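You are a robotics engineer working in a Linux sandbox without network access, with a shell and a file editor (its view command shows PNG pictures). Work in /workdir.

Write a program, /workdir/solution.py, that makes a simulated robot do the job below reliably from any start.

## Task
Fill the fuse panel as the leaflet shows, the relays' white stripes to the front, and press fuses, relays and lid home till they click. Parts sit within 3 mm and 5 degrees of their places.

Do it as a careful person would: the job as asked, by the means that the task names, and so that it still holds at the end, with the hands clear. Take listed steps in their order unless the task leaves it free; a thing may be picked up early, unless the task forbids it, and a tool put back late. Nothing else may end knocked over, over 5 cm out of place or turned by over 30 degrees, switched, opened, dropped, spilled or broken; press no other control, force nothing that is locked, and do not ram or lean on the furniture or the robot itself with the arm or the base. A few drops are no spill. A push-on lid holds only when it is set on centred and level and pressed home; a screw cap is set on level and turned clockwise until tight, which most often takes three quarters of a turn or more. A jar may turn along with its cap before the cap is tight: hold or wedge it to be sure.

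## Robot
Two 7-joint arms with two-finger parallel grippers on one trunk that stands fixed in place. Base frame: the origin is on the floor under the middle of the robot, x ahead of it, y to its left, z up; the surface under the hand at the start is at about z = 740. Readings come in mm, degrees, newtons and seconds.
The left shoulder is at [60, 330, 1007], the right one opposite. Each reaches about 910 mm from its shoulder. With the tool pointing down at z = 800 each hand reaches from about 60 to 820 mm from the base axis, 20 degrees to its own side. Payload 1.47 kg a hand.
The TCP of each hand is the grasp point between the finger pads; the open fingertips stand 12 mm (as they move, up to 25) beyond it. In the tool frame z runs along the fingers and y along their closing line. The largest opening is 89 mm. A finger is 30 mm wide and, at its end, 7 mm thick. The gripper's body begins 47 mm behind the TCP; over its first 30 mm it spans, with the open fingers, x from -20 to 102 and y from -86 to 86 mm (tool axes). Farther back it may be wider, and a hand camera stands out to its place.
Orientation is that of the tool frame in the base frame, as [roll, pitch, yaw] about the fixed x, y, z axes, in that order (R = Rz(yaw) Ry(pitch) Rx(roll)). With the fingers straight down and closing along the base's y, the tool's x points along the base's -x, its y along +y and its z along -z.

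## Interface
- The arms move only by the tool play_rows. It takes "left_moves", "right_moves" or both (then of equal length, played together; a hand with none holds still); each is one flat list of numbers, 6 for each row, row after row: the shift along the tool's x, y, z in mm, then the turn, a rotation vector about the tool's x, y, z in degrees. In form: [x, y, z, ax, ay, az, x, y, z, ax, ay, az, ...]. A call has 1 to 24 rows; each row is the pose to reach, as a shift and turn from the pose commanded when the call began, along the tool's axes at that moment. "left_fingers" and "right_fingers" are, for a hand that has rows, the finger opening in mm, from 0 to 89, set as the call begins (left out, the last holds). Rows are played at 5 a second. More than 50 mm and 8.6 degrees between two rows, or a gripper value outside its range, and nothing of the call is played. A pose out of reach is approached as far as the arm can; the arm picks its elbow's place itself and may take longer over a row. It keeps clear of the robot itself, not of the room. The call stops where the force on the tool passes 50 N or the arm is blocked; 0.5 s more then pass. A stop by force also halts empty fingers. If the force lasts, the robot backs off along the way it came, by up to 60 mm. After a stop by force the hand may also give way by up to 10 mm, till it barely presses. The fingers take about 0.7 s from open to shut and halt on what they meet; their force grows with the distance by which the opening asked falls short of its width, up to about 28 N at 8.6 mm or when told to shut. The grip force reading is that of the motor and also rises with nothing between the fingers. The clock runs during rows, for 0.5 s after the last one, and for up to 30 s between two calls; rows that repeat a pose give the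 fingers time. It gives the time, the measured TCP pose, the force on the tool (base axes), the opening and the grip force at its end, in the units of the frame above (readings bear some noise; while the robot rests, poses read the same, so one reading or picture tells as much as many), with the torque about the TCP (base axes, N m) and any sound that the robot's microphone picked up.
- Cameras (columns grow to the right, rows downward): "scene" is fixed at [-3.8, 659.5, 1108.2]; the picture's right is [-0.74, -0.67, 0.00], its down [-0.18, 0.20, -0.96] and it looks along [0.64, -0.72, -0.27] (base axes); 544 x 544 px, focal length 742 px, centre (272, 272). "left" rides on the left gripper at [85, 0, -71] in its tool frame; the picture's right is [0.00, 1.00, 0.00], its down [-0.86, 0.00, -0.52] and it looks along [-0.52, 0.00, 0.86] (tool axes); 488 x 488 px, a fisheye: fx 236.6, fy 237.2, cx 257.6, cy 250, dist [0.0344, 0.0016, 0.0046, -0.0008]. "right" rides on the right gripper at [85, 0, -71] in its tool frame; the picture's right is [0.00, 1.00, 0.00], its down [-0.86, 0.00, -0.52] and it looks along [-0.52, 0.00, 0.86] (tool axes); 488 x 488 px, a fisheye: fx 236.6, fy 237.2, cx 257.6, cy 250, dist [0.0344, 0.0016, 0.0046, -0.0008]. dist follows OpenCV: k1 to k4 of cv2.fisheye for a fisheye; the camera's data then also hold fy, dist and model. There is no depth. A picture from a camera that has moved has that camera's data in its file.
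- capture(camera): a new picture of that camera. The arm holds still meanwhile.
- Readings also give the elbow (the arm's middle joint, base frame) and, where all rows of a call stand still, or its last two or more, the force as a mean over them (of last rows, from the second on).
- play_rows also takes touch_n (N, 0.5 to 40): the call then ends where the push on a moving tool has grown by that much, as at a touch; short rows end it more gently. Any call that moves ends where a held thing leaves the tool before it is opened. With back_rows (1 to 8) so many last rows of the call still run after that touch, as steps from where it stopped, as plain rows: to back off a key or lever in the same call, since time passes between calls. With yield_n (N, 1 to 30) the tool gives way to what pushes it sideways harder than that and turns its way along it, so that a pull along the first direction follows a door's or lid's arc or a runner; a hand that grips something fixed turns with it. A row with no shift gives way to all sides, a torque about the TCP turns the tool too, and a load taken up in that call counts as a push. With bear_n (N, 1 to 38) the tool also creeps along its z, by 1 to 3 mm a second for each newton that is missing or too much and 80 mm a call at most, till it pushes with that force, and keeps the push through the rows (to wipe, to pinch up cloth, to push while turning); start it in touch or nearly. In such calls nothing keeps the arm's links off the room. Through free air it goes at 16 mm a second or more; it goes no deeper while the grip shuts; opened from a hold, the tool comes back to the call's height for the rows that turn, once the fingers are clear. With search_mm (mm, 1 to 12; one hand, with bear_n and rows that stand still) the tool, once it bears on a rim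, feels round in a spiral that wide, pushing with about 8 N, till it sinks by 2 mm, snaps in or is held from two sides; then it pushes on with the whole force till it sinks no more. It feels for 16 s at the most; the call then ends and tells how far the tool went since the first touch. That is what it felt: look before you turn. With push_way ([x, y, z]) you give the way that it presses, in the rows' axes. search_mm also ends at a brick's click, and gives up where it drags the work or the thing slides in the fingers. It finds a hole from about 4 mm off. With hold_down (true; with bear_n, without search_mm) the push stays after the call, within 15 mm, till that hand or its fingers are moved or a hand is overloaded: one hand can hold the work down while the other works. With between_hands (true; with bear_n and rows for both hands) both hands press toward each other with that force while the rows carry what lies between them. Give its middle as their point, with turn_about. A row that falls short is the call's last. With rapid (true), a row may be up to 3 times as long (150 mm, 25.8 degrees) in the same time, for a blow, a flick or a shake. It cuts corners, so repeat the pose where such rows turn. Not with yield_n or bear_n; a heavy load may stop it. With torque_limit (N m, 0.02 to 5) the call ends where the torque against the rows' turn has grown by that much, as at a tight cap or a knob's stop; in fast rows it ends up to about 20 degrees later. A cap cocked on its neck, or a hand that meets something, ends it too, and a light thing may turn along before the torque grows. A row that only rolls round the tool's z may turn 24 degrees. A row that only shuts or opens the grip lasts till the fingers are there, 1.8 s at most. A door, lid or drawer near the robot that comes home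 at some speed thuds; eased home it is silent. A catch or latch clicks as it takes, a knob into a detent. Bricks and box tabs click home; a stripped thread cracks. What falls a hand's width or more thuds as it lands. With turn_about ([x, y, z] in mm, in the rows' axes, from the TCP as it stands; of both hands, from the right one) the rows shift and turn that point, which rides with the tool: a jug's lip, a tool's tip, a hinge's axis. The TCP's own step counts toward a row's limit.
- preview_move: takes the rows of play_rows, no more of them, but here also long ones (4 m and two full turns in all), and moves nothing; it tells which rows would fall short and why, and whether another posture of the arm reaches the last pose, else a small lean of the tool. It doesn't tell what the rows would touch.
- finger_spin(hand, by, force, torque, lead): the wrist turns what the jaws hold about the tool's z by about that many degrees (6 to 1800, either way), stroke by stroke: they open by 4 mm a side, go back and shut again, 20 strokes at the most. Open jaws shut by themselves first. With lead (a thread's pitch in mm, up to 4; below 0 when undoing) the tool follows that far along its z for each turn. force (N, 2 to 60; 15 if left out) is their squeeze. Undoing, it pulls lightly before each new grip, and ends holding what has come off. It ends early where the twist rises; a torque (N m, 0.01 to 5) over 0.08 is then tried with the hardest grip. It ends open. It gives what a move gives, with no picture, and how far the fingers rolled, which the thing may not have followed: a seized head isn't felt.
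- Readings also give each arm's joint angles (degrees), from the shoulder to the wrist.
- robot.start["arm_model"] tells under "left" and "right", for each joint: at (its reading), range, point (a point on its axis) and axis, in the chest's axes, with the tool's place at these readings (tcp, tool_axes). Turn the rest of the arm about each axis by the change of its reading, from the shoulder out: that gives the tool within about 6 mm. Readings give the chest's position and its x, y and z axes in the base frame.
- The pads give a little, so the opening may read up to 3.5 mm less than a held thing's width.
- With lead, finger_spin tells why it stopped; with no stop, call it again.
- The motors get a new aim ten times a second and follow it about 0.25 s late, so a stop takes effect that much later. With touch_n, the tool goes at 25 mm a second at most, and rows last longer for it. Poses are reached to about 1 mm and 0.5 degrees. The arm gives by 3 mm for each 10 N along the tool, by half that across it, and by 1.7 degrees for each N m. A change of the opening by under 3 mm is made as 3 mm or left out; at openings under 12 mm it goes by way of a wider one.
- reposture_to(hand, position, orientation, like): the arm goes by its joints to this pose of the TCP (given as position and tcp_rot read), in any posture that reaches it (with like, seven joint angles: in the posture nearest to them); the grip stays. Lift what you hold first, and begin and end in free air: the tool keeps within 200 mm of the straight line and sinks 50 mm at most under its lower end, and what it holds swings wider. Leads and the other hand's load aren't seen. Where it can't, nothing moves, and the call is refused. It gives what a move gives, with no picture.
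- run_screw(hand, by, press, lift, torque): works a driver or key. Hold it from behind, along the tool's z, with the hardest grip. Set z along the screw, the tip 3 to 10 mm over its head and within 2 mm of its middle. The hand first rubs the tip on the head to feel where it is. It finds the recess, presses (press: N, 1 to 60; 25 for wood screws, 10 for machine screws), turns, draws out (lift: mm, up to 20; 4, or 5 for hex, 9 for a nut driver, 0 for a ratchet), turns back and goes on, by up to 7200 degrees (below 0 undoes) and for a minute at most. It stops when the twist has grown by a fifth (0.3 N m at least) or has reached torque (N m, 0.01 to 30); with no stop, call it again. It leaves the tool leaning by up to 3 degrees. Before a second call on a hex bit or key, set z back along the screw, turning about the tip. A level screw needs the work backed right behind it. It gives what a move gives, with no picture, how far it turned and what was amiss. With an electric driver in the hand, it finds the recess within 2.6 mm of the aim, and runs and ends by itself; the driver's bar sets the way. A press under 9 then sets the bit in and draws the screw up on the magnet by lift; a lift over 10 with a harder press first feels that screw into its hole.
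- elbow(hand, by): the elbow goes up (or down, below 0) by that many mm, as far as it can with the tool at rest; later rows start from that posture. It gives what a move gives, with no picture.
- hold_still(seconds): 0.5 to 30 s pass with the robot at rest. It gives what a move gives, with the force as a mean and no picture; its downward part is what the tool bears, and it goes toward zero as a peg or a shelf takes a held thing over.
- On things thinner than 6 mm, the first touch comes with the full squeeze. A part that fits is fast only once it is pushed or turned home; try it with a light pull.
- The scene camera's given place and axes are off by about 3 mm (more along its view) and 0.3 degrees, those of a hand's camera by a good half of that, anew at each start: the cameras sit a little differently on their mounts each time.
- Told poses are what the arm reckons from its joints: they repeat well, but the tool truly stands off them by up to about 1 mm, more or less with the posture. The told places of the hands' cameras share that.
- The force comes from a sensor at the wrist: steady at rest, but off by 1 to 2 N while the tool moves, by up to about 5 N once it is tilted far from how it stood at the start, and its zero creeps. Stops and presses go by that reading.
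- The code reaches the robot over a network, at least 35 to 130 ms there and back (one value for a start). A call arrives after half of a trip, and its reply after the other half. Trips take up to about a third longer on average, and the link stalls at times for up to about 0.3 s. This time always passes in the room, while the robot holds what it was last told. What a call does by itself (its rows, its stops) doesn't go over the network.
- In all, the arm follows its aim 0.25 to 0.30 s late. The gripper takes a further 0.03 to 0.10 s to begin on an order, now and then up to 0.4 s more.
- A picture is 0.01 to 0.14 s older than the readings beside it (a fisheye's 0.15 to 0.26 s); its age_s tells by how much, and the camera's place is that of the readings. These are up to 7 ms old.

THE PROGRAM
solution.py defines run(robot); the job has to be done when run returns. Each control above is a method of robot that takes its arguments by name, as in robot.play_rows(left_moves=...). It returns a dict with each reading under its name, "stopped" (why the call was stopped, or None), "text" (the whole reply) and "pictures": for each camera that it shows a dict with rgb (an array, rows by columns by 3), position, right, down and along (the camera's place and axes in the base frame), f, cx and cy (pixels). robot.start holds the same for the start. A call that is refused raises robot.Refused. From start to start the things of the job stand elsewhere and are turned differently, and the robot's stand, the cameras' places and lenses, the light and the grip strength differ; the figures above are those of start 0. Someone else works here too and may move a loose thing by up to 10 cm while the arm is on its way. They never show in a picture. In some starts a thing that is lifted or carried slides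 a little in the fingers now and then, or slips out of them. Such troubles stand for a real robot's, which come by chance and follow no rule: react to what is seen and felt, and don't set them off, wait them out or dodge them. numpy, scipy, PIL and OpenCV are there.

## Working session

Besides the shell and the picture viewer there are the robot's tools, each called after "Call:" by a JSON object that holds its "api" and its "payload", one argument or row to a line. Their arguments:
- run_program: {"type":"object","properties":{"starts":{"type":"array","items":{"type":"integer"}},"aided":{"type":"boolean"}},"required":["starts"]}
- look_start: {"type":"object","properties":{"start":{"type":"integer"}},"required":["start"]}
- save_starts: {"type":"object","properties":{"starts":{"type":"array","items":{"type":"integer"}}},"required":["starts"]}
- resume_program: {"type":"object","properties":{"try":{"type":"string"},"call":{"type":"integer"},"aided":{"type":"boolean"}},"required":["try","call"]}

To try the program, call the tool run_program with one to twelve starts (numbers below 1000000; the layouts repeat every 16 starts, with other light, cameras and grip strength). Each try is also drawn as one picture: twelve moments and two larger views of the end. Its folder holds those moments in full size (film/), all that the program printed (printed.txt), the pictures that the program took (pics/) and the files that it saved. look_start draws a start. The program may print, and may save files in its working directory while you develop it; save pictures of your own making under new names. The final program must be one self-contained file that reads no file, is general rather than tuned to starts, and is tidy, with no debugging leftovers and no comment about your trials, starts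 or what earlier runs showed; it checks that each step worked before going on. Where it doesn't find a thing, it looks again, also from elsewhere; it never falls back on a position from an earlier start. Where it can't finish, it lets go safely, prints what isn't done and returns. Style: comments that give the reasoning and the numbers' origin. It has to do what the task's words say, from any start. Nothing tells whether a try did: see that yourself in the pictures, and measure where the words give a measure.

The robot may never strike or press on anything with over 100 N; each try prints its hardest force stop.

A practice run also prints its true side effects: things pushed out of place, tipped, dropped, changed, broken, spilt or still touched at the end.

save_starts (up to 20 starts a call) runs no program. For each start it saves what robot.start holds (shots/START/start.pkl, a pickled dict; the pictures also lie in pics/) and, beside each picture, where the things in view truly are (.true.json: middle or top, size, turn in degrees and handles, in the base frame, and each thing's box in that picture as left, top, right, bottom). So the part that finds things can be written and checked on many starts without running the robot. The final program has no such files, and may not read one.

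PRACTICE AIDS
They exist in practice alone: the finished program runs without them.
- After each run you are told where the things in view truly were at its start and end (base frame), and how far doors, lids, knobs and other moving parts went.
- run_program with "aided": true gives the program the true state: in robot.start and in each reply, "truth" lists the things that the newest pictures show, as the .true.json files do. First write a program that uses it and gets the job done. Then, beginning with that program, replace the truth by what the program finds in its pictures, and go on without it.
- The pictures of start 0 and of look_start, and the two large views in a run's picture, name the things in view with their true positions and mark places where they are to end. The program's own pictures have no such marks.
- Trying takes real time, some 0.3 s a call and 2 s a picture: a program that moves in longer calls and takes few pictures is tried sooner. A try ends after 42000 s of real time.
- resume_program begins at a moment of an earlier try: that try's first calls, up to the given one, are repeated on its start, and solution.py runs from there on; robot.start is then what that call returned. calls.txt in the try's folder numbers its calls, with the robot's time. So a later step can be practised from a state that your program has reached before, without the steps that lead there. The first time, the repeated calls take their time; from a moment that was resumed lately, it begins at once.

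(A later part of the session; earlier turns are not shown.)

View /tmp/o.png

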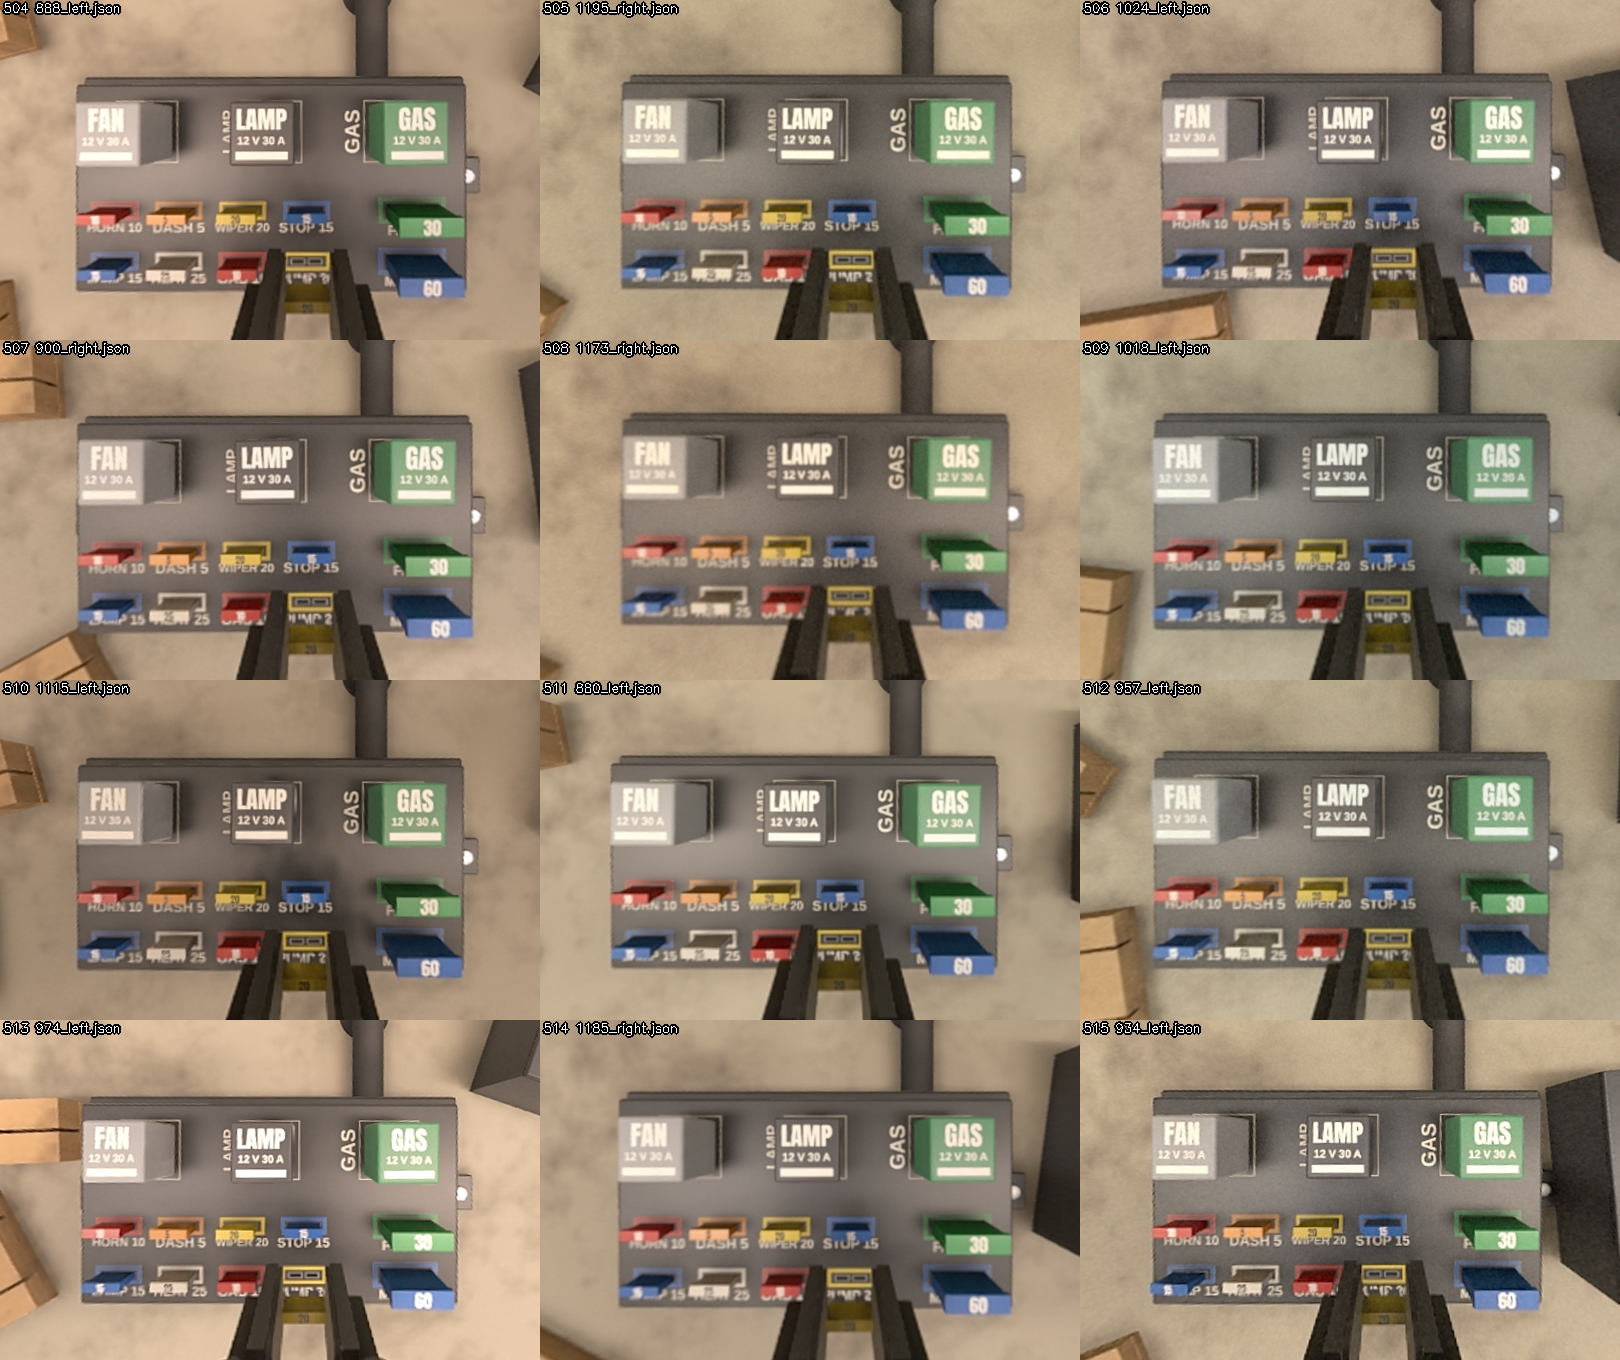

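Call:
{"api": "run_program", "payload": {
  "starts": [516,517,518,519,528,529,530,531,532,533,536,537]
}}

```text
start 516: the program ran to its end; ended at 1242 s after 1020 calls; force stops 1, the hardest at 50 N; side effects: none; picture: runs/045_start516/film.png
truly, at the start (base frame, mm): grey relay middle [582.0, -183.0, 759.0], turned -61.0 degrees; black relay middle [468.0, -255.0, 759.0], turned -125.0 degrees; green relay middle [595.0, -285.0, 754.0], turned 146.0 degrees; green maxi fuse middle [754.0, 206.0, 764.0], turned -99.0 degrees; blue maxi fuse middle [764.0, 265.0, 764.0], turned -99.0 degrees; red blade fuse middle [576.0, 199.0, 757.0], turned -58.0 degrees; orange blade fuse middle [563.0, 137.0, 757.0], turned -58.0 degrees; yellow blade fuse middle [625.0, 121.0, 757.0], turned -58.0 degrees; blue blade fuse middle [514.0, 215.0, 757.0], turned -58.0 degrees; blue blade fuse middle [600.0, 160.0, 757.0], turned -58.0 degrees; white blade fuse middle [587.0, 98.0, 757.0], turned -58.0 degrees; red blade fuse middle [539.0, 176.0, 757.0], turned -58.0 degrees; yellow blade fuse middle [552.0, 238.0, 757.0], turned -58.0 degrees; panel lid middle [719.0, -295.0, 772.0], turned -81.0 degrees; long fuse holder middle [569.0, 168.0, 747.0], turned -58.0 degrees
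truly, at the end (base frame, mm): grey relay middle [720.0, 36.0, 784.0], turned -90.0 degrees; black relay middle [720.0, -30.0, 784.0], turned -90.0 degrees; green relay middle [720.0, -96.0, 784.0], turned -90.0 degrees; green maxi fuse middle [678.0, -105.0, 781.0], turned -90.0 degrees; blue maxi fuse middle [651.0, -105.0, 780.0], turned -90.0 degrees; red blade fuse middle [651.0, -15.0, 779.0], turned -90.0 degrees; orange blade fuse middle [678.0, 19.0, 779.0], turned -90.0 degrees; yellow blade fuse middle [678.0, -15.0, 780.0], turned -90.0 degrees; blue blade fuse middle [678.0, -49.0, 779.0], turned -90.0 degrees; blue blade fuse middle [651.0, 53.0, 779.0], turned -90.0 degrees; white blade fuse middle [651.0, 19.0, 779.0], turned -90.0 degrees; red blade fuse middle [678.0, 53.0, 779.0], turned -90.0 degrees; yellow blade fuse middle [651.0, -49.0, 780.0], turned -90.0 degrees; panel lid middle [690.0, -30.0, 796.0], turned -90.0 degrees

start 517: the program ran to its end; ended at 1262 s after 1003 calls; force stops 0; side effects: none; picture: runs/045_start517/film.png
truly, at the start (base frame, mm): grey relay middle [531.0, -202.0, 759.0], turned -85.0 degrees; black relay middle [650.0, -267.0, 754.0], turned -148.0 degrees; green relay middle [608.0, -202.0, 759.0], turned -89.0 degrees; green maxi fuse middle [818.0, 152.0, 764.0], turned -99.0 degrees; blue maxi fuse middle [828.0, 211.0, 764.0], turned -99.0 degrees; red blade fuse middle [635.0, 230.0, 757.0], turned -75.0 degrees; orange blade fuse middle [605.0, 174.0, 757.0], turned -75.0 degrees; yellow blade fuse middle [659.0, 142.0, 757.0], turned -75.0 degrees; blue blade fuse middle [580.0, 263.0, 757.0], turned -75.0 degrees; blue blade fuse middle [647.0, 186.0, 757.0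], turned -75.0 degrees; white blade fuse middle [617.0, 130.0, 757.0], turned -75.0 degrees; red blade fuse middle [592.0, 219.0, 757.0], turned -75.0 degrees; yellow blade fuse middle [623.0, 275.0, 757.0], turned -75.0 degrees; panel lid middle [784.0, -288.0, 772.0], turned -72.0 degrees; long fuse holder middle [620.0, 202.0, 747.0], turned -75.0 degrees
truly, at the end (base frame, mm): grey relay middle [720.0, 36.0, 784.0], turned -90.0 degrees; black relay middle [720.0, -30.0, 785.0], turned -90.0 degrees; green relay middle [720.0, -96.0, 784.0], turned -90.0 degrees; green maxi fuse middle [678.0, -105.0, 781.0], turned -90.0 degrees; blue maxi fuse middle [651.0, -105.0, 781.0], turned -90.0 degrees; red blade fuse middle [651.0, -15.0, 779.0], turned -90.0 degrees; orange blade fuse middle [678.0, 19.0, 779.0], turned -90.0 degrees; yellow blade fuse middle [678.0, -15.0, 779.0], turned -90.0 degrees; blue blade fuse middle [651.0, 53.0, 780.0], turned -90.0 degrees; blue blade fuse middle [678.0, -49.0, 779.0], turned -90.0 degrees; white blade fuse middle [651.0, 19.0, 779.0], turned -90.0 degrees; red blade fuse middle [678.0, 53.0, 779.0], turned -90.0 degrees; yellow blade fuse middle [651.0, -49.0, 779.0], turned -90.0 degrees; panel lid middle [690.0, -30.0, 796.0], turned -90.0 degrees

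start 518: the program ran to its end; ended at 1218 s after 1002 calls; force stops 1, the hardest at 50 N; side effects: none; picture: runs/045_start518/film.png
truly, at the start (base frame, mm): grey relay middle [500.0, -255.0, 759.0], turned -96.0 degrees; black relay middle [547.0, -418.0, 759.0], turned -121.0 degrees; green relay middle [422.0, -202.0, 759.0], turned -57.0 degrees; green maxi fuse middle [797.0, 173.0, 764.0], turned -105.0 degrees; blue maxi fuse middle [812.0, 231.0, 764.0], turned -105.0 degrees; red blade fuse middle [593.0, 216.0, 757.0], turned -59.0 degrees; orange blade fuse middle [579.0, 154.0, 757.0], turned -59.0 degrees; yellow blade fuse middle [640.0, 137.0, 757.0], turned -59.0 degrees; blue blade fuse middle [532.0, 233.0, 757.0], turned -59.0 degrees; blue blade fuse middle [617.0, 176.0, 757.0], turned -59.0 degrees; white blade fuse middle [602.0, 114.0, 757.0], turned -59.0 degrees; red blade fuse middle [555.0, 193.0, 757.0], turned -59.0 degrees; yellow blade fuse middle [570.0, 255.0, 757.0], turned -59.0 degrees; panel lid middle [714.0, -343.0, 772.0], turned -95.0 degrees; long fuse holder middle [586.0, 185.0, 747.0], turned -59.0 degrees
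truly, at the end (base frame, mm): grey relay middle [670.0, -14.0, 784.0], turned -90.0 degrees; black relay middle [670.0, -80.0, 784.0], turned -90.0 degrees; green relay middle [670.0, -146.0, 785.0], turned -90.0 degrees; green maxi fuse middle [628.0, -155.0, 781.0], turned -90.0 degrees; blue maxi fuse middle [601.0, -155.0, 782.0], turned 90.0 degrees; red blade fuse middle [601.0, -65.0, 780.0], turned -90.0 degrees; orange blade fuse middle [628.0, -31.0, 779.0], turned -90.0 degrees; yellow blade fuse middle [628.0, -65.0, 779.0], turned -90.0 degrees; blue blade fuse middle [628.0, -99.0, 779.0], turned -90.0 degrees; blue blade fuse middle [601.0, 3.0, 780.0], turned -90.0 degrees; white blade fuse middle [601.0, -31.0, 779.0], turned -90.0 degrees; red blade fuse middle [628.0, 3.0, 779.0], turned -90.0 degrees; yellow blade fuse middle [601.0, -99.0, 779.0], turned -90.0 degrees; panel lid middle [640.0, -80.0, 796.0], turned -90.0 degrees
blue maxi: it slipped out of the fingers

start 519: the program ran to its end; ended at 1535 s after 1252 calls; force stops 1, the hardest at 50 N; side effects: none; picture: runs/045_start519/film.png
truly, at the start (base frame, mm): grey relay middle [432.0, -293.0, 759.0], turned -121.0 degrees; black relay middle [473.0, -384.0, 754.0], turned -116.0 degrees; green relay middle [489.0, -201.0, 759.0], turned -79.0 degrees; green maxi fuse middle [644.0, 152.0, 764.0], turned -127.0 degrees; blue maxi fuse middle [680.0, 200.0, 764.0], turned -127.0 degrees; red blade fuse middle [528.0, 258.0, 757.0], turned -104.0 degrees; orange blade fuse middle [474.0, 224.0, 757.0], turned -104.0 degrees; yellow blade fuse middle [505.0, 169.0, 757.0], turned -104.0 degrees; blue blade fuse middle [497.0, 314.0, 757.0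], turned -104.0 degrees; blue blade fuse middle [517.0, 213.0, 757.0], turned -104.0 degrees; white blade fuse middle [463.0, 180.0, 757.0], turned -104.0 degrees; red blade fuse middle [486.0, 269.0, 757.0], turned -104.0 degrees; yellow blade fuse middle [540.0, 303.0, 757.0], turned -104.0 degrees; panel lid middle [652.0, -334.0, 772.0], turned -98.0 degrees; long fuse holder middle [501.0, 241.0, 747.0], turned -104.0 degrees; short fuse holder middle [662.0, 176.0, 750.0], turned -127.0 degrees
truly, at the end (base frame, mm): grey relay middle [670.0, 36.0, 784.0], turned -90.0 degrees; black relay middle [670.0, -30.0, 784.0], turned -90.0 degrees; green relay middle [670.0, -96.0, 784.0], turned -90.0 degrees; green maxi fuse middle [628.0, -105.0, 781.0], turned -90.0 degrees; blue maxi fuse middle [601.0, -105.0, 781.0], turned -90.0 degrees; red blade fuse middle [601.0, -15.0, 779.0], turned -90.0 degrees; orange blade fuse middle [628.0, 19.0, 779.0], turned -90.0 degrees; yellow blade fuse middle [628.0, -15.0, 779.0], turned -90.0 degrees; blue blade fuse middle [628.0, -49.0, 779.0], turned -90.0 degrees; blue blade fuse middle [601.0, 53.0, 779.0], turned -90.0 degrees; white blade fuse middle [601.0, 19.0, 779.0], turned -90.0 degrees; red blade fuse middle [628.0, 53.0, 779.0], turned -90.0 degrees; yellow blade fuse middle [601.0, -49.0, 780.0], turned -90.0 degrees; panel lid middle [640.0, -30.0, 796.0], turned -90.0 degrees; long fuse holder middle [501.0, 241.0, 747.0], turned -104.0 degrees
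white blade: the fingers met something on the way down
white blade: the fingers met something on the way down

start 528: the program ran to its end; ended at 1230 s after 997 calls; force stops 0; side effects: none; picture: runs/045_start528/film.png
truly, at the start (base frame, mm): grey relay middle [468.0, -312.0, 759.0], turned -98.0 degrees; black relay middle [576.0, -398.0, 754.0], turned 116.0 degrees; green relay middle [446.0, -157.0, 759.0], turned -120.0 degrees; green maxi fuse middle [696.0, 168.0, 764.0], turned -122.0 degrees; blue maxi fuse middle [728.0, 219.0, 764.0], turned -122.0 degrees; red blade fuse middle [567.0, 234.0, 757.0], turned -82.0 degrees; orange blade fuse middle [529.0, 182.0, 757.0], turned -82.0 degrees; yellow blade fuse middle [579.0, 143.0, 757.0], turned -82.0 degrees; blue blade fuse middle [517.0, 273.0, 757.0], turned -82.0 degrees; blue blade fuse middle [573.0, 188.0, 757.0], turned -82.0 degrees; white blade fuse middle [536.0, 137.0, 757.0], turned -82.0 degrees; red blade fuse middle [523.0, 228.0, 757.0], turned -82.0 degrees; yellow blade fuse middle [560.0, 279.0, 757.0], turned -82.0 degrees; panel lid middle [714.0, -313.0, 772.0], turned -92.0 degrees; long fuse holder middle [548.0, 208.0, 747.0], turned -82.0 degrees; short fuse holder middle [712.0, 194.0, 750.0], turned -122.0 degrees
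truly, at the end (base frame, mm): grey relay middle [670.0, 36.0, 785.0], turned -90.0 degrees; black relay middle [670.0, -30.0, 784.0], turned -90.0 degrees; green relay middle [670.0, -96.0, 784.0], turned -90.0 degrees; green maxi fuse middle [628.0, -105.0, 781.0], turned -90.0 degrees; blue maxi fuse middle [601.0, -105.0, 781.0], turned -90.0 degrees; red blade fuse middle [601.0, -15.0, 779.0], turned -90.0 degrees; orange blade fuse middle [628.0, 19.0, 780.0], turned -90.0 degrees; yellow blade fuse middle [628.0, -15.0, 779.0], turned -90.0 degrees; blue blade fuse middle [628.0, -49.0, 780.0], turned -90.0 degrees; blue blade fuse middle [601.0, 53.0, 779.0], turned -90.0 degrees; white blade fuse middle [601.0, 19.0, 779.0], turned -90.0 degrees; red blade fuse middle [628.0, 53.0, 779.0], turned -90.0 degrees; yellow blade fuse middle [601.0, -49.0, 779.0], turned -90.0 degrees; panel lid middle [640.0, -30.0, 796.0], turned -90.0 degrees
black relay: the fingers met something on the way down

start 529: the program ran to its end; ended at 1257 s after 1031 calls; force stops 0; side effects: none; picture: runs/045_start529/film.png
truly, at the start (base frame, mm): grey relay middle [599.0, -334.0, 759.0], turned -123.0 degrees; black relay middle [536.0, -332.0, 759.0], turned -117.0 degrees; green relay middle [570.0, -230.0, 754.0], turned -92.0 degrees; green maxi fuse middle [730.0, 88.0, 764.0], turned -88.0 degrees; blue maxi fuse middle [728.0, 148.0, 764.0], turned -88.0 degrees; red blade fuse middle [615.0, 206.0, 757.0], turned -61.0 degrees; orange blade fuse middle [600.0, 144.0, 757.0], turned -61.0 degrees; yellow blade fuse middle [660.0, 126.0, 757.0], turned -61.0 degrees; blue blade fuse middle [554.0, 224.0, 757.0], turned -61.0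 degrees; blue blade fuse middle [638.0, 166.0, 757.0], turned -61.0 degrees; white blade fuse middle [622.0, 104.0, 757.0], turned -61.0 degrees; red blade fuse middle [577.0, 184.0, 757.0], turned -61.0 degrees; yellow blade fuse middle [593.0, 246.0, 757.0], turned -61.0 degrees; panel lid middle [781.0, -336.0, 772.0], turned -109.0 degrees; long fuse holder middle [607.0, 175.0, 747.0], turned -61.0 degrees; short fuse holder middle [729.0, 118.0, 750.0], turned -88.0 degrees
truly, at the end (base frame, mm): grey relay middle [720.0, -14.0, 784.0], turned -90.0 degrees; black relay middle [720.0, -80.0, 784.0], turned -90.0 degrees; green relay middle [720.0, -146.0, 784.0], turned -90.0 degrees; green maxi fuse middle [678.0, -155.0, 782.0], turned -90.0 degrees; blue maxi fuse middle [651.0, -155.0, 781.0], turned -90.0 degrees; red blade fuse middle [651.0, -65.0, 779.0], turned -90.0 degrees; orange blade fuse middle [678.0, -31.0, 779.0], turned -90.0 degrees; yellow blade fuse middle [678.0, -65.0, 779.0], turned -90.0 degrees; blue blade fuse middle [651.0, 3.0, 780.0], turned -90.0 degrees; blue blade fuse middle [678.0, -99.0, 779.0], turned -90.0 degrees; white blade fuse middle [651.0, -31.0, 779.0], turned -90.0 degrees; red blade fuse middle [678.0, 3.0, 779.0], turned -90.0 degrees; yellow blade fuse middle [651.0, -99.0, 779.0], turned -90.0 degrees; panel lid middle [690.0, -80.0, 796.0], turned -90.0 degrees
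green relay: it is no longer where it was seen

start 530: the program ran to its end; ended at 1839 s after 1356 calls; force stops 1, the hardest at 50 N; side effects: none; picture: runs/045_start530/film.png
truly, at the start (base frame, mm): grey relay middle [470.0, -318.0, 759.0], turned -123.0 degrees; black relay middle [479.0, -491.0, 754.0], turned -87.0 degrees; green relay middle [489.0, -405.0, 759.0], turned -125.0 degrees; green maxi fuse middle [799.0, 34.0, 764.0], turned -61.0 degrees; blue maxi fuse middle [770.0, 86.0, 764.0], turned -61.0 degrees; red blade fuse middle [540.0, 35.0, 757.0], turned -118.0 degrees; orange blade fuse middle [480.0, 15.0, 757.0], turned -118.0 degrees; yellow blade fuse middle [497.0, -46.0, 757.0], turned -118.0 degrees; blue blade fuse middle [523.0, 96.0, 757.0], turned -118.0 degrees; blue blade fuse middle [518.0, -5.0, 757.0], turned -118.0 degrees; white blade fuse middle [458.0, -25.0, 757.0], turned -118.0 degrees; red blade fuse middle [501.0, 56.0, 757.0], turned -118.0 degrees; yellow blade fuse middle [562.0, 76.0, 757.0], turned -118.0 degrees; panel lid middle [658.0, -505.0, 772.0], turned -98.0 degrees; long fuse holder middle [510.0, 25.0, 747.0], turned -118.0 degrees
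truly, at the end (base frame, mm): yellow blade fuse middle [601.0, -199.0, 780.0], turned -90.0 degrees; panel lid middle [640.0, -180.0, 796.0], turned -90.0 degrees
blue maxi: it slipped out of the fingers
blue maxi: it slipped out of the fingers
blue maxi: it has turned in the fingers
blue maxi: it does not find its way in

start 531: the program ran to its end; ended at 1031 s after 844 calls; force stops 1, the hardest at 50 N; side effects: none; picture: runs/045_start531/film.png
truly, at the start (base frame, mm): grey relay middle [508.0, -232.0, 759.0], turned -79.0 degrees; black relay middle [526.0, -290.0, 759.0], turned -109.0 degrees; green relay middle [560.0, -169.0, 759.0], turned -84.0 degrees; green maxi fuse middle [798.0, 223.0, 764.0], turned -65.0 degrees; blue maxi fuse middle [773.0, 278.0, 764.0], turned -65.0 degrees; red blade fuse middle [530.0, 218.0, 757.0], turned -68.0 degrees; orange blade fuse middle [507.0, 159.0, 757.0], turned -68.0 degrees; yellow blade fuse middle [565.0, 133.0, 757.0], turned -68.0 degrees; blue blade fuse middle [472.0, 244.0, 757.0], turned -68.0 degrees; blue blade fuse middle [547.0, 176.0, 757.0], turned -68.0 degrees; white blade fuse middle [524.0, 117.0, 757.0], turned -68.0 degrees; red blade fuse middle [489.0, 202.0, 757.0], turned -68.0 degrees; yellow blade fuse middle [513.0, 261.0, 757.0], turned -68.0 degrees; panel lid middle [708.0, -272.0, 772.0], turned -85.0 degrees; long fuse holder middle [518.0, 189.0, 747.0], turned -68.0 degrees
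truly, at the end (base frame, mm): grey relay middle [720.0, 36.0, 785.0], turned -90.0 degrees; black relay middle [720.0, -30.0, 784.0], turned -90.0 degrees; green relay middle [720.0, -96.0, 784.0], turned -90.0 degrees; green maxi fuse middle [678.0, -105.0, 781.0], turned -90.0 degrees; blue maxi fuse middle [651.0, -105.0, 781.0], turned -90.0 degrees; red blade fuse middle [651.0, -15.0, 779.0], turned -90.0 degrees; orange blade fuse middle [678.0, 19.0, 779.0], turned -90.0 degrees; yellow blade fuse middle [651.0, -49.0, 780.0], turned -90.0 degrees; blue blade fuse middle [678.0, -49.0, 780.0], turned -90.0 degrees; blue blade fuse middle [651.0, 53.0, 779.0], turned -90.0 degrees; white blade fuse middle [651.0, 19.0, 779.0], turned -90.0 degrees; red blade fuse middle [678.0, 53.0, 779.0], turned -90.0 degrees; yellow blade fuse middle [678.0, -15.0, 779.0], turned -90.0 degrees; panel lid middle [690.0, -30.0, 796.0], turned -90.0 degrees

start 532: the program ran to its end; ended at 1195 s after 965 calls; force stops 2, the hardest at 50 N; side effects: none; picture: runs/045_start532/film.png
truly, at the start (base frame, mm): grey relay middle [582.0, -183.0, 759.0], turned -60.0 degrees; black relay middle [468.0, -255.0, 759.0], turned -125.0 degrees; green relay middle [595.0, -285.0, 754.0], turned 146.0 degrees; green maxi fuse middle [754.0, 206.0, 764.0], turned -99.0 degrees; blue maxi fuse middle [764.0, 265.0, 764.0], turned -99.0 degrees; red blade fuse middle [576.0, 199.0, 757.0], turned -58.0 degrees; orange blade fuse middle [563.0, 137.0, 757.0], turned -58.0 degrees; yellow blade fuse middle [625.0, 121.0, 757.0], turned -58.0 degrees; blue blade fuse middle [514.0, 215.0, 757.0], turned -58.0 degrees; blue blade fuse middle [600.0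, 160.0, 757.0], turned -58.0 degrees; white blade fuse middle [587.0, 98.0, 757.0], turned -58.0 degrees; red blade fuse middle [539.0, 176.0, 757.0], turned -58.0 degrees; yellow blade fuse middle [552.0, 238.0, 757.0], turned -58.0 degrees; panel lid middle [719.0, -295.0, 772.0], turned -81.0 degrees; long fuse holder middle [569.0, 168.0, 747.0], turned -58.0 degrees
truly, at the end (base frame, mm): grey relay middle [720.0, 36.0, 784.0], turned -90.0 degrees; black relay middle [720.0, -30.0, 784.0], turned -90.0 degrees; green relay middle [720.0, -96.0, 784.0], turned -90.0 degrees; green maxi fuse middle [678.0, -105.0, 781.0], turned -90.0 degrees; blue maxi fuse middle [651.0, -105.0, 781.0], turned -90.0 degrees; red blade fuse middle [678.0, 53.0, 780.0], turned -90.0 degrees; orange blade fuse middle [678.0, 19.0, 779.0], turned -90.0 degrees; yellow blade fuse middle [678.0, -15.0, 779.0], turned -90.0 degrees; blue blade fuse middle [678.0, -49.0, 779.0], turned -90.0 degrees; blue blade fuse middle [651.0, 53.0, 779.0], turned -90.0 degrees; white blade fuse middle [651.0, 19.0, 779.0], turned -90.0 degrees; red blade fuse middle [651.0, -15.0, 779.0], turned -90.0 degrees; yellow blade fuse middle [651.0, -49.0, 779.0], turned -90.0 degrees; panel lid middle [690.0, -30.0, 796.0], turned -90.0 degrees

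start 533: the program ran to its end; ended at 1417 s after 1224 calls; force stops 0; side effects: none; picture: runs/045_start533/film.png
truly, at the start (base frame, mm): grey relay middle [531.0, -202.0, 759.0], turned -85.0 degrees; black relay middle [650.0, -267.0, 754.0], turned -148.0 degrees; green relay middle [608.0, -202.0, 759.0], turned -89.0 degrees; green maxi fuse middle [818.0, 151.0, 764.0], turned -99.0 degrees; blue maxi fuse middle [828.0, 211.0, 764.0], turned -99.0 degrees; red blade fuse middle [635.0, 230.0, 757.0], turned -75.0 degrees; orange blade fuse middle [605.0, 174.0, 757.0], turned -75.0 degrees; yellow blade fuse middle [659.0, 141.0, 757.0], turned -75.0 degrees; blue blade fuse middle [580.0, 263.0, 757.0], turned -75.0 degrees; blue blade fuse middle [647.0, 186.0, 757.0], turned -75.0 degrees; white blade fuse middle [617.0, 130.0, 757.0], turned -75.0 degrees; red blade fuse middle [593.0, 219.0, 757.0], turned -75.0 degrees; yellow blade fuse middle [623.0, 275.0, 757.0], turned -75.0 degrees; panel lid middle [784.0, -288.0, 772.0], turned -72.0 degrees; long fuse holder middle [620.0, 202.0, 747.0], turned -75.0 degrees
truly, at the end (base frame, mm): grey relay middle [720.0, 36.0, 784.0], turned -90.0 degrees; black relay middle [720.0, -30.0, 784.0], turned -90.0 degrees; green relay middle [720.0, -96.0, 784.0], turned -90.0 degrees; green maxi fuse middle [678.0, -105.0, 781.0], turned -90.0 degrees; blue maxi fuse middle [651.0, -105.0, 782.0], turned -90.0 degrees; red blade fuse middle [678.0, 53.0, 779.0], turned -90.0 degrees; orange blade fuse middle [678.0, 19.0, 779.0], turned -90.0 degrees; yellow blade fuse middle [678.0, -15.0, 779.0], turned -90.0 degrees; blue blade fuse middle [651.0, 53.0, 779.0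], turned -90.0 degrees; blue blade fuse middle [678.0, -49.0, 779.0], turned -90.0 degrees; white blade fuse middle [651.0, 19.0, 779.0], turned -90.0 degrees; red blade fuse middle [651.0, -15.0, 779.0], turned -90.0 degrees; yellow blade fuse middle [651.0, -49.0, 779.0], turned -90.0 degrees; panel lid middle [690.0, -30.0, 796.0], turned -90.0 degrees
black relay: it is no longer where it was seen
dark lid: it does not click home

start 536: the program ran to its end; ended at 1124 s after 862 calls; force stops 1, the hardest at 50 N; side effects: none; picture: runs/045_start536/film.png
truly, at the start (base frame, mm): grey relay middle [517.0, -383.0, 759.0], turned -66.0 degrees; black relay middle [455.0, -486.0, 759.0], turned -122.0 degrees; green relay middle [549.0, -308.0, 759.0], turned -107.0 degrees; green maxi fuse middle [736.0, 68.0, 764.0], turned -76.0 degrees; blue maxi fuse middle [721.0, 126.0, 764.0], turned -76.0 degrees; red blade fuse middle [535.0, 163.0, 757.0], turned -83.0 degrees; orange blade fuse middle [497.0, 112.0, 757.0], turned -83.0 degrees; yellow blade fuse middle [546.0, 72.0, 757.0], turned -83.0 degrees; blue blade fuse middle [485.0, 204.0, 757.0], turned -83.0 degrees; blue blade fuse middle [541.0, 118.0, 757.0], turned -83.0 degrees; white blade fuse middle [503.0, 67.0, 757.0], turned -83.0 degrees; red blade fuse middle [491.0, 158.0, 757.0], turned -83.0 degrees; yellow blade fuse middle [529.0, 209.0, 757.0], turned -83.0 degrees; panel lid middle [699.0, -419.0, 772.0], turned -119.0 degrees; long fuse holder middle [516.0, 138.0, 747.0], turned -83.0 degrees; short fuse holder middle [728.0, 97.0, 750.0], turned -76.0 degrees
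truly, at the end (base frame, mm): grey relay middle [670.0, -64.0, 785.0], turned -90.0 degrees; black relay middle [670.0, -130.0, 784.0], turned -90.0 degrees; green relay middle [670.0, -196.0, 785.0], turned -90.0 degrees; green maxi fuse middle [628.0, -205.0, 782.0], turned -90.0 degrees; blue maxi fuse middle [601.0, -205.0, 782.0], turned -90.0 degrees; red blade fuse middle [601.0, -115.0, 779.0], turned -90.0 degrees; orange blade fuse middle [628.0, -81.0, 779.0], turned -90.0 degrees; yellow blade fuse middle [601.0, -149.0, 779.0], turned -90.0 degrees; blue blade fuse middle [628.0, -149.0, 780.0], turned -90.0 degrees; blue blade fuse middle [601.0, -47.0, 779.0], turned -90.0 degrees; white blade fuse middle [601.0, -81.0, 779.0], turned -90.0 degrees; red blade fuse middle [628.0, -47.0, 779.0], turned -90.0 degrees; yellow blade fuse middle [628.0, -115.0, 780.0], turned -90.0 degrees; panel lid middle [640.0, -130.0, 796.0], turned -90.0 degrees

start 537: the program ran to its end; ended at 1500 s after 1132 calls; force stops 1, the hardest at 50 N; side effects: none; picture: runs/045_start537/film.png
truly, at the start (base frame, mm): grey relay middle [523.0, -346.0, 754.0], turned 27.0 degrees; black relay middle [608.0, -476.0, 754.0], turned -123.0 degrees; green relay middle [637.0, -342.0, 754.0], turned 85.0 degrees; green maxi fuse middle [742.0, 162.0, 764.0], turned -89.0 degrees; blue maxi fuse middle [740.0, 222.0, 764.0], turned -89.0 degrees; red blade fuse middle [647.0, 152.0, 757.0], turned -121.0 degrees; orange blade fuse middle [585.0, 135.0, 757.0], turned -121.0 degrees; yellow blade fuse middle [599.0, 73.0, 757.0], turned -121.0 degrees; blue blade fuse middle [633.0, 214.0, 757.0], turned -121.0 degrees; blue blade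 fuse middle [623.0, 112.0, 757.0], turned -121.0 degrees; white blade fuse middle [562.0, 96.0, 757.0], turned -121.0 degrees; red blade fuse middle [609.0, 175.0, 757.0], turned -121.0 degrees; yellow blade fuse middle [671.0, 191.0, 757.0], turned -121.0 degrees; panel lid middle [768.0, -441.0, 772.0], turned -106.0 degrees; long fuse holder middle [616.0, 143.0, 747.0], turned -121.0 degrees
truly, at the end (base frame, mm): yellow blade fuse middle [651.0, -149.0, 779.0], turned -90.0 degrees; blue blade fuse middle [651.0, -47.0, 779.0], turned -90.0 degrees; panel lid middle [690.0, -130.0, 796.0], turned -90.0 degrees
grey relay: it is no longer where it was seen
black relay: it slipped out of the fingers
```

```bash
cd /workdir; cmp solution.py /tmp/final_044.py && echo same; python3 tools/inside.py 045; python3 - <<'E'
import cv2
i=cv2.imread('/tmp/o.png'); cv2.imwrite('/tmp/o.png',cv2.resize(i,None,fx=.8,fy=.8,interpolation=cv2.INTER_AREA))
E
cat runs/045_start533/printed.txt; ls runs/045_start533/pics/*.png | sed 's/.*\///' | sort -n | tail -14 | tr '\n' ' '; echo; tail -230 runs/045_start533/calls.txt | awk '$4!="play_rows"{printf "%s@%s:%s ",$1,$2,$4} END{print "\nlast",$0}'
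```

```text
same
black relay: it is no longer where it was seen
dark lid: it does not click home
1037_left.png 1041_left.png 1108_right.png 1111_right.png 1114_right.png 1118_right.png 1123_right.png 1130_right.png 1232_right.png 1235_right.png 1238_right.png 1241_right.png 1245_right.png 1252_right.png 
1046@1238.6:hold_still 1047@1238.7:capture 1049@1241.3:hold_still 1050@1241.3:capture 1052@1244.0:hold_still 1053@1244.1:capture 1056@1251.5:hold_still 1057@1251.5:capture 1061@1257.3:hold_still 1062@1257.3:capture 1068@1268.2:hold_still 1069@1268.3:capture 1168@1358.4:hold_still 1169@1358.5:capture 1171@1360.7:hold_still 1172@1360.8:capture 1174@1363.2:hold_still 1175@1363.3:capture 1177@1366.0:hold_still 1178@1366.0:capture 1181@1372.5:hold_still 1182@1372.5:capture 1188@1381.9:hold_still 1189@1381.9:capture 
last 1224 1417.3 s play_rows
```

View /tmp/o.png

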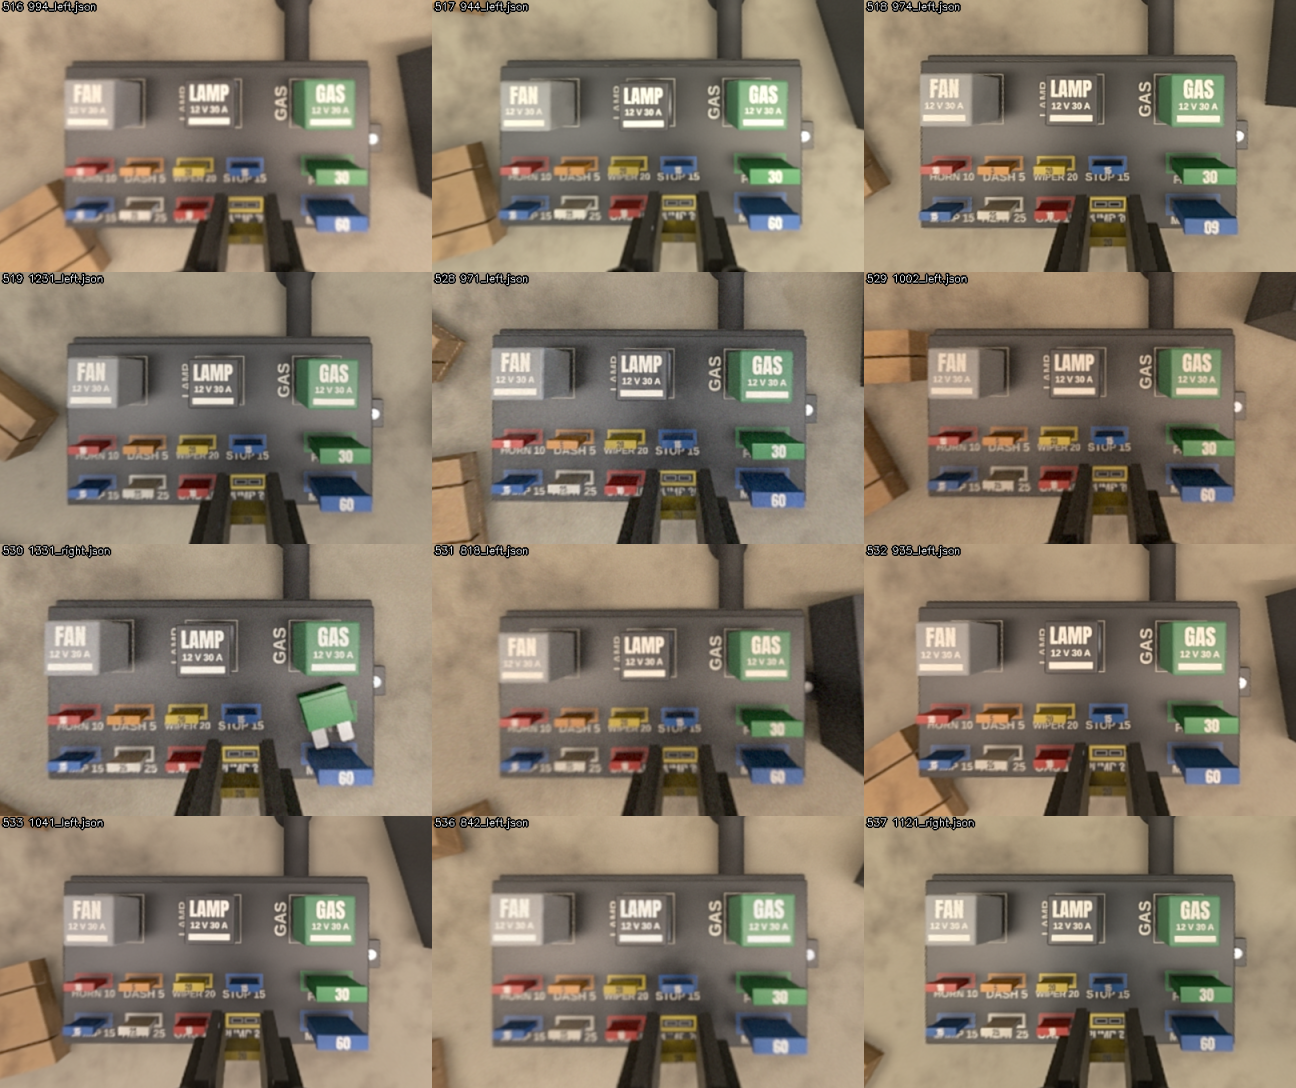

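```bash
cd /workdir; ls runs/045_start530 | head; ls runs/045_start530/pics | wc -l; cat runs/045_start530/printed.txt; wc -l runs/045_start530/calls.txt; cat tools/inside.py
```

```text
calls.txt
film
film.png
pics
printed.txt
solution.py
300
blue maxi: it slipped out of the fingers
blue maxi: it slipped out of the fingers
blue maxi: it has turned in the fingers
blue maxi: it does not find its way in
1351 runs/045_start530/calls.txt
# the panel before the lid, rectified: python3 tools/inside.py 044
exec(open('/workdir/tools/u.py').read())
import json
PAN={0:(640,-30),1:(690,-80),2:(640,-180),3:(690,-30),4:(690,-30),5:(690,-30),6:(640,-80),7:(640,-30),8:(640,-130),9:(690,-130),10:(690,-30),11:(640,-80),12:(690,-180),13:(640,-80),14:(640,-30),15:(690,-30)}
tiles=[]
for d in sorted(glob.glob('/workdir/runs/%s_*'%sys.argv[1])):
    s=int(d.split('start')[1]); panel=Pose([*PAN[s%16],784],spin(-90))
    F=sorted([f for f in glob.glob(d+'/pics/*.json') if 'scene' not in f and 'true' not in f],key=lambda f:int(f.split('/')[-1].split('_')[0]))
    best=None
    for f in F[::-1][:25]:
        j=json.load(open(f)); q=panel.inverse().at(j['position'])
        if abs(q[0]-19)<15 and q[2]<150 and abs(q[1])<90: best=f; break
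    j=json.load(open(best)); j['rgb']=cv2.imread(best[:-4]+'png')[...,::-1]
    p=Picture(j,Pose([0,0,2000]),0,np.zeros(6)); p.pose=Pose(j['position'],np.column_stack([j['right'],j['down'],j['along']]))
    tiles.append(label(gam(p.plan(panel.moved([10,0,0]),270,170,.5),.75),'%d %s'%(s,best.split('/')[-1])))
while len(tiles)%3: tiles.append(0*tiles[0])
cv2.imwrite('/tmp/o.png',np.vstack([np.hstack(tiles[i:i+3]) for i in range(0,len(tiles),3)])[...,::-1])
```

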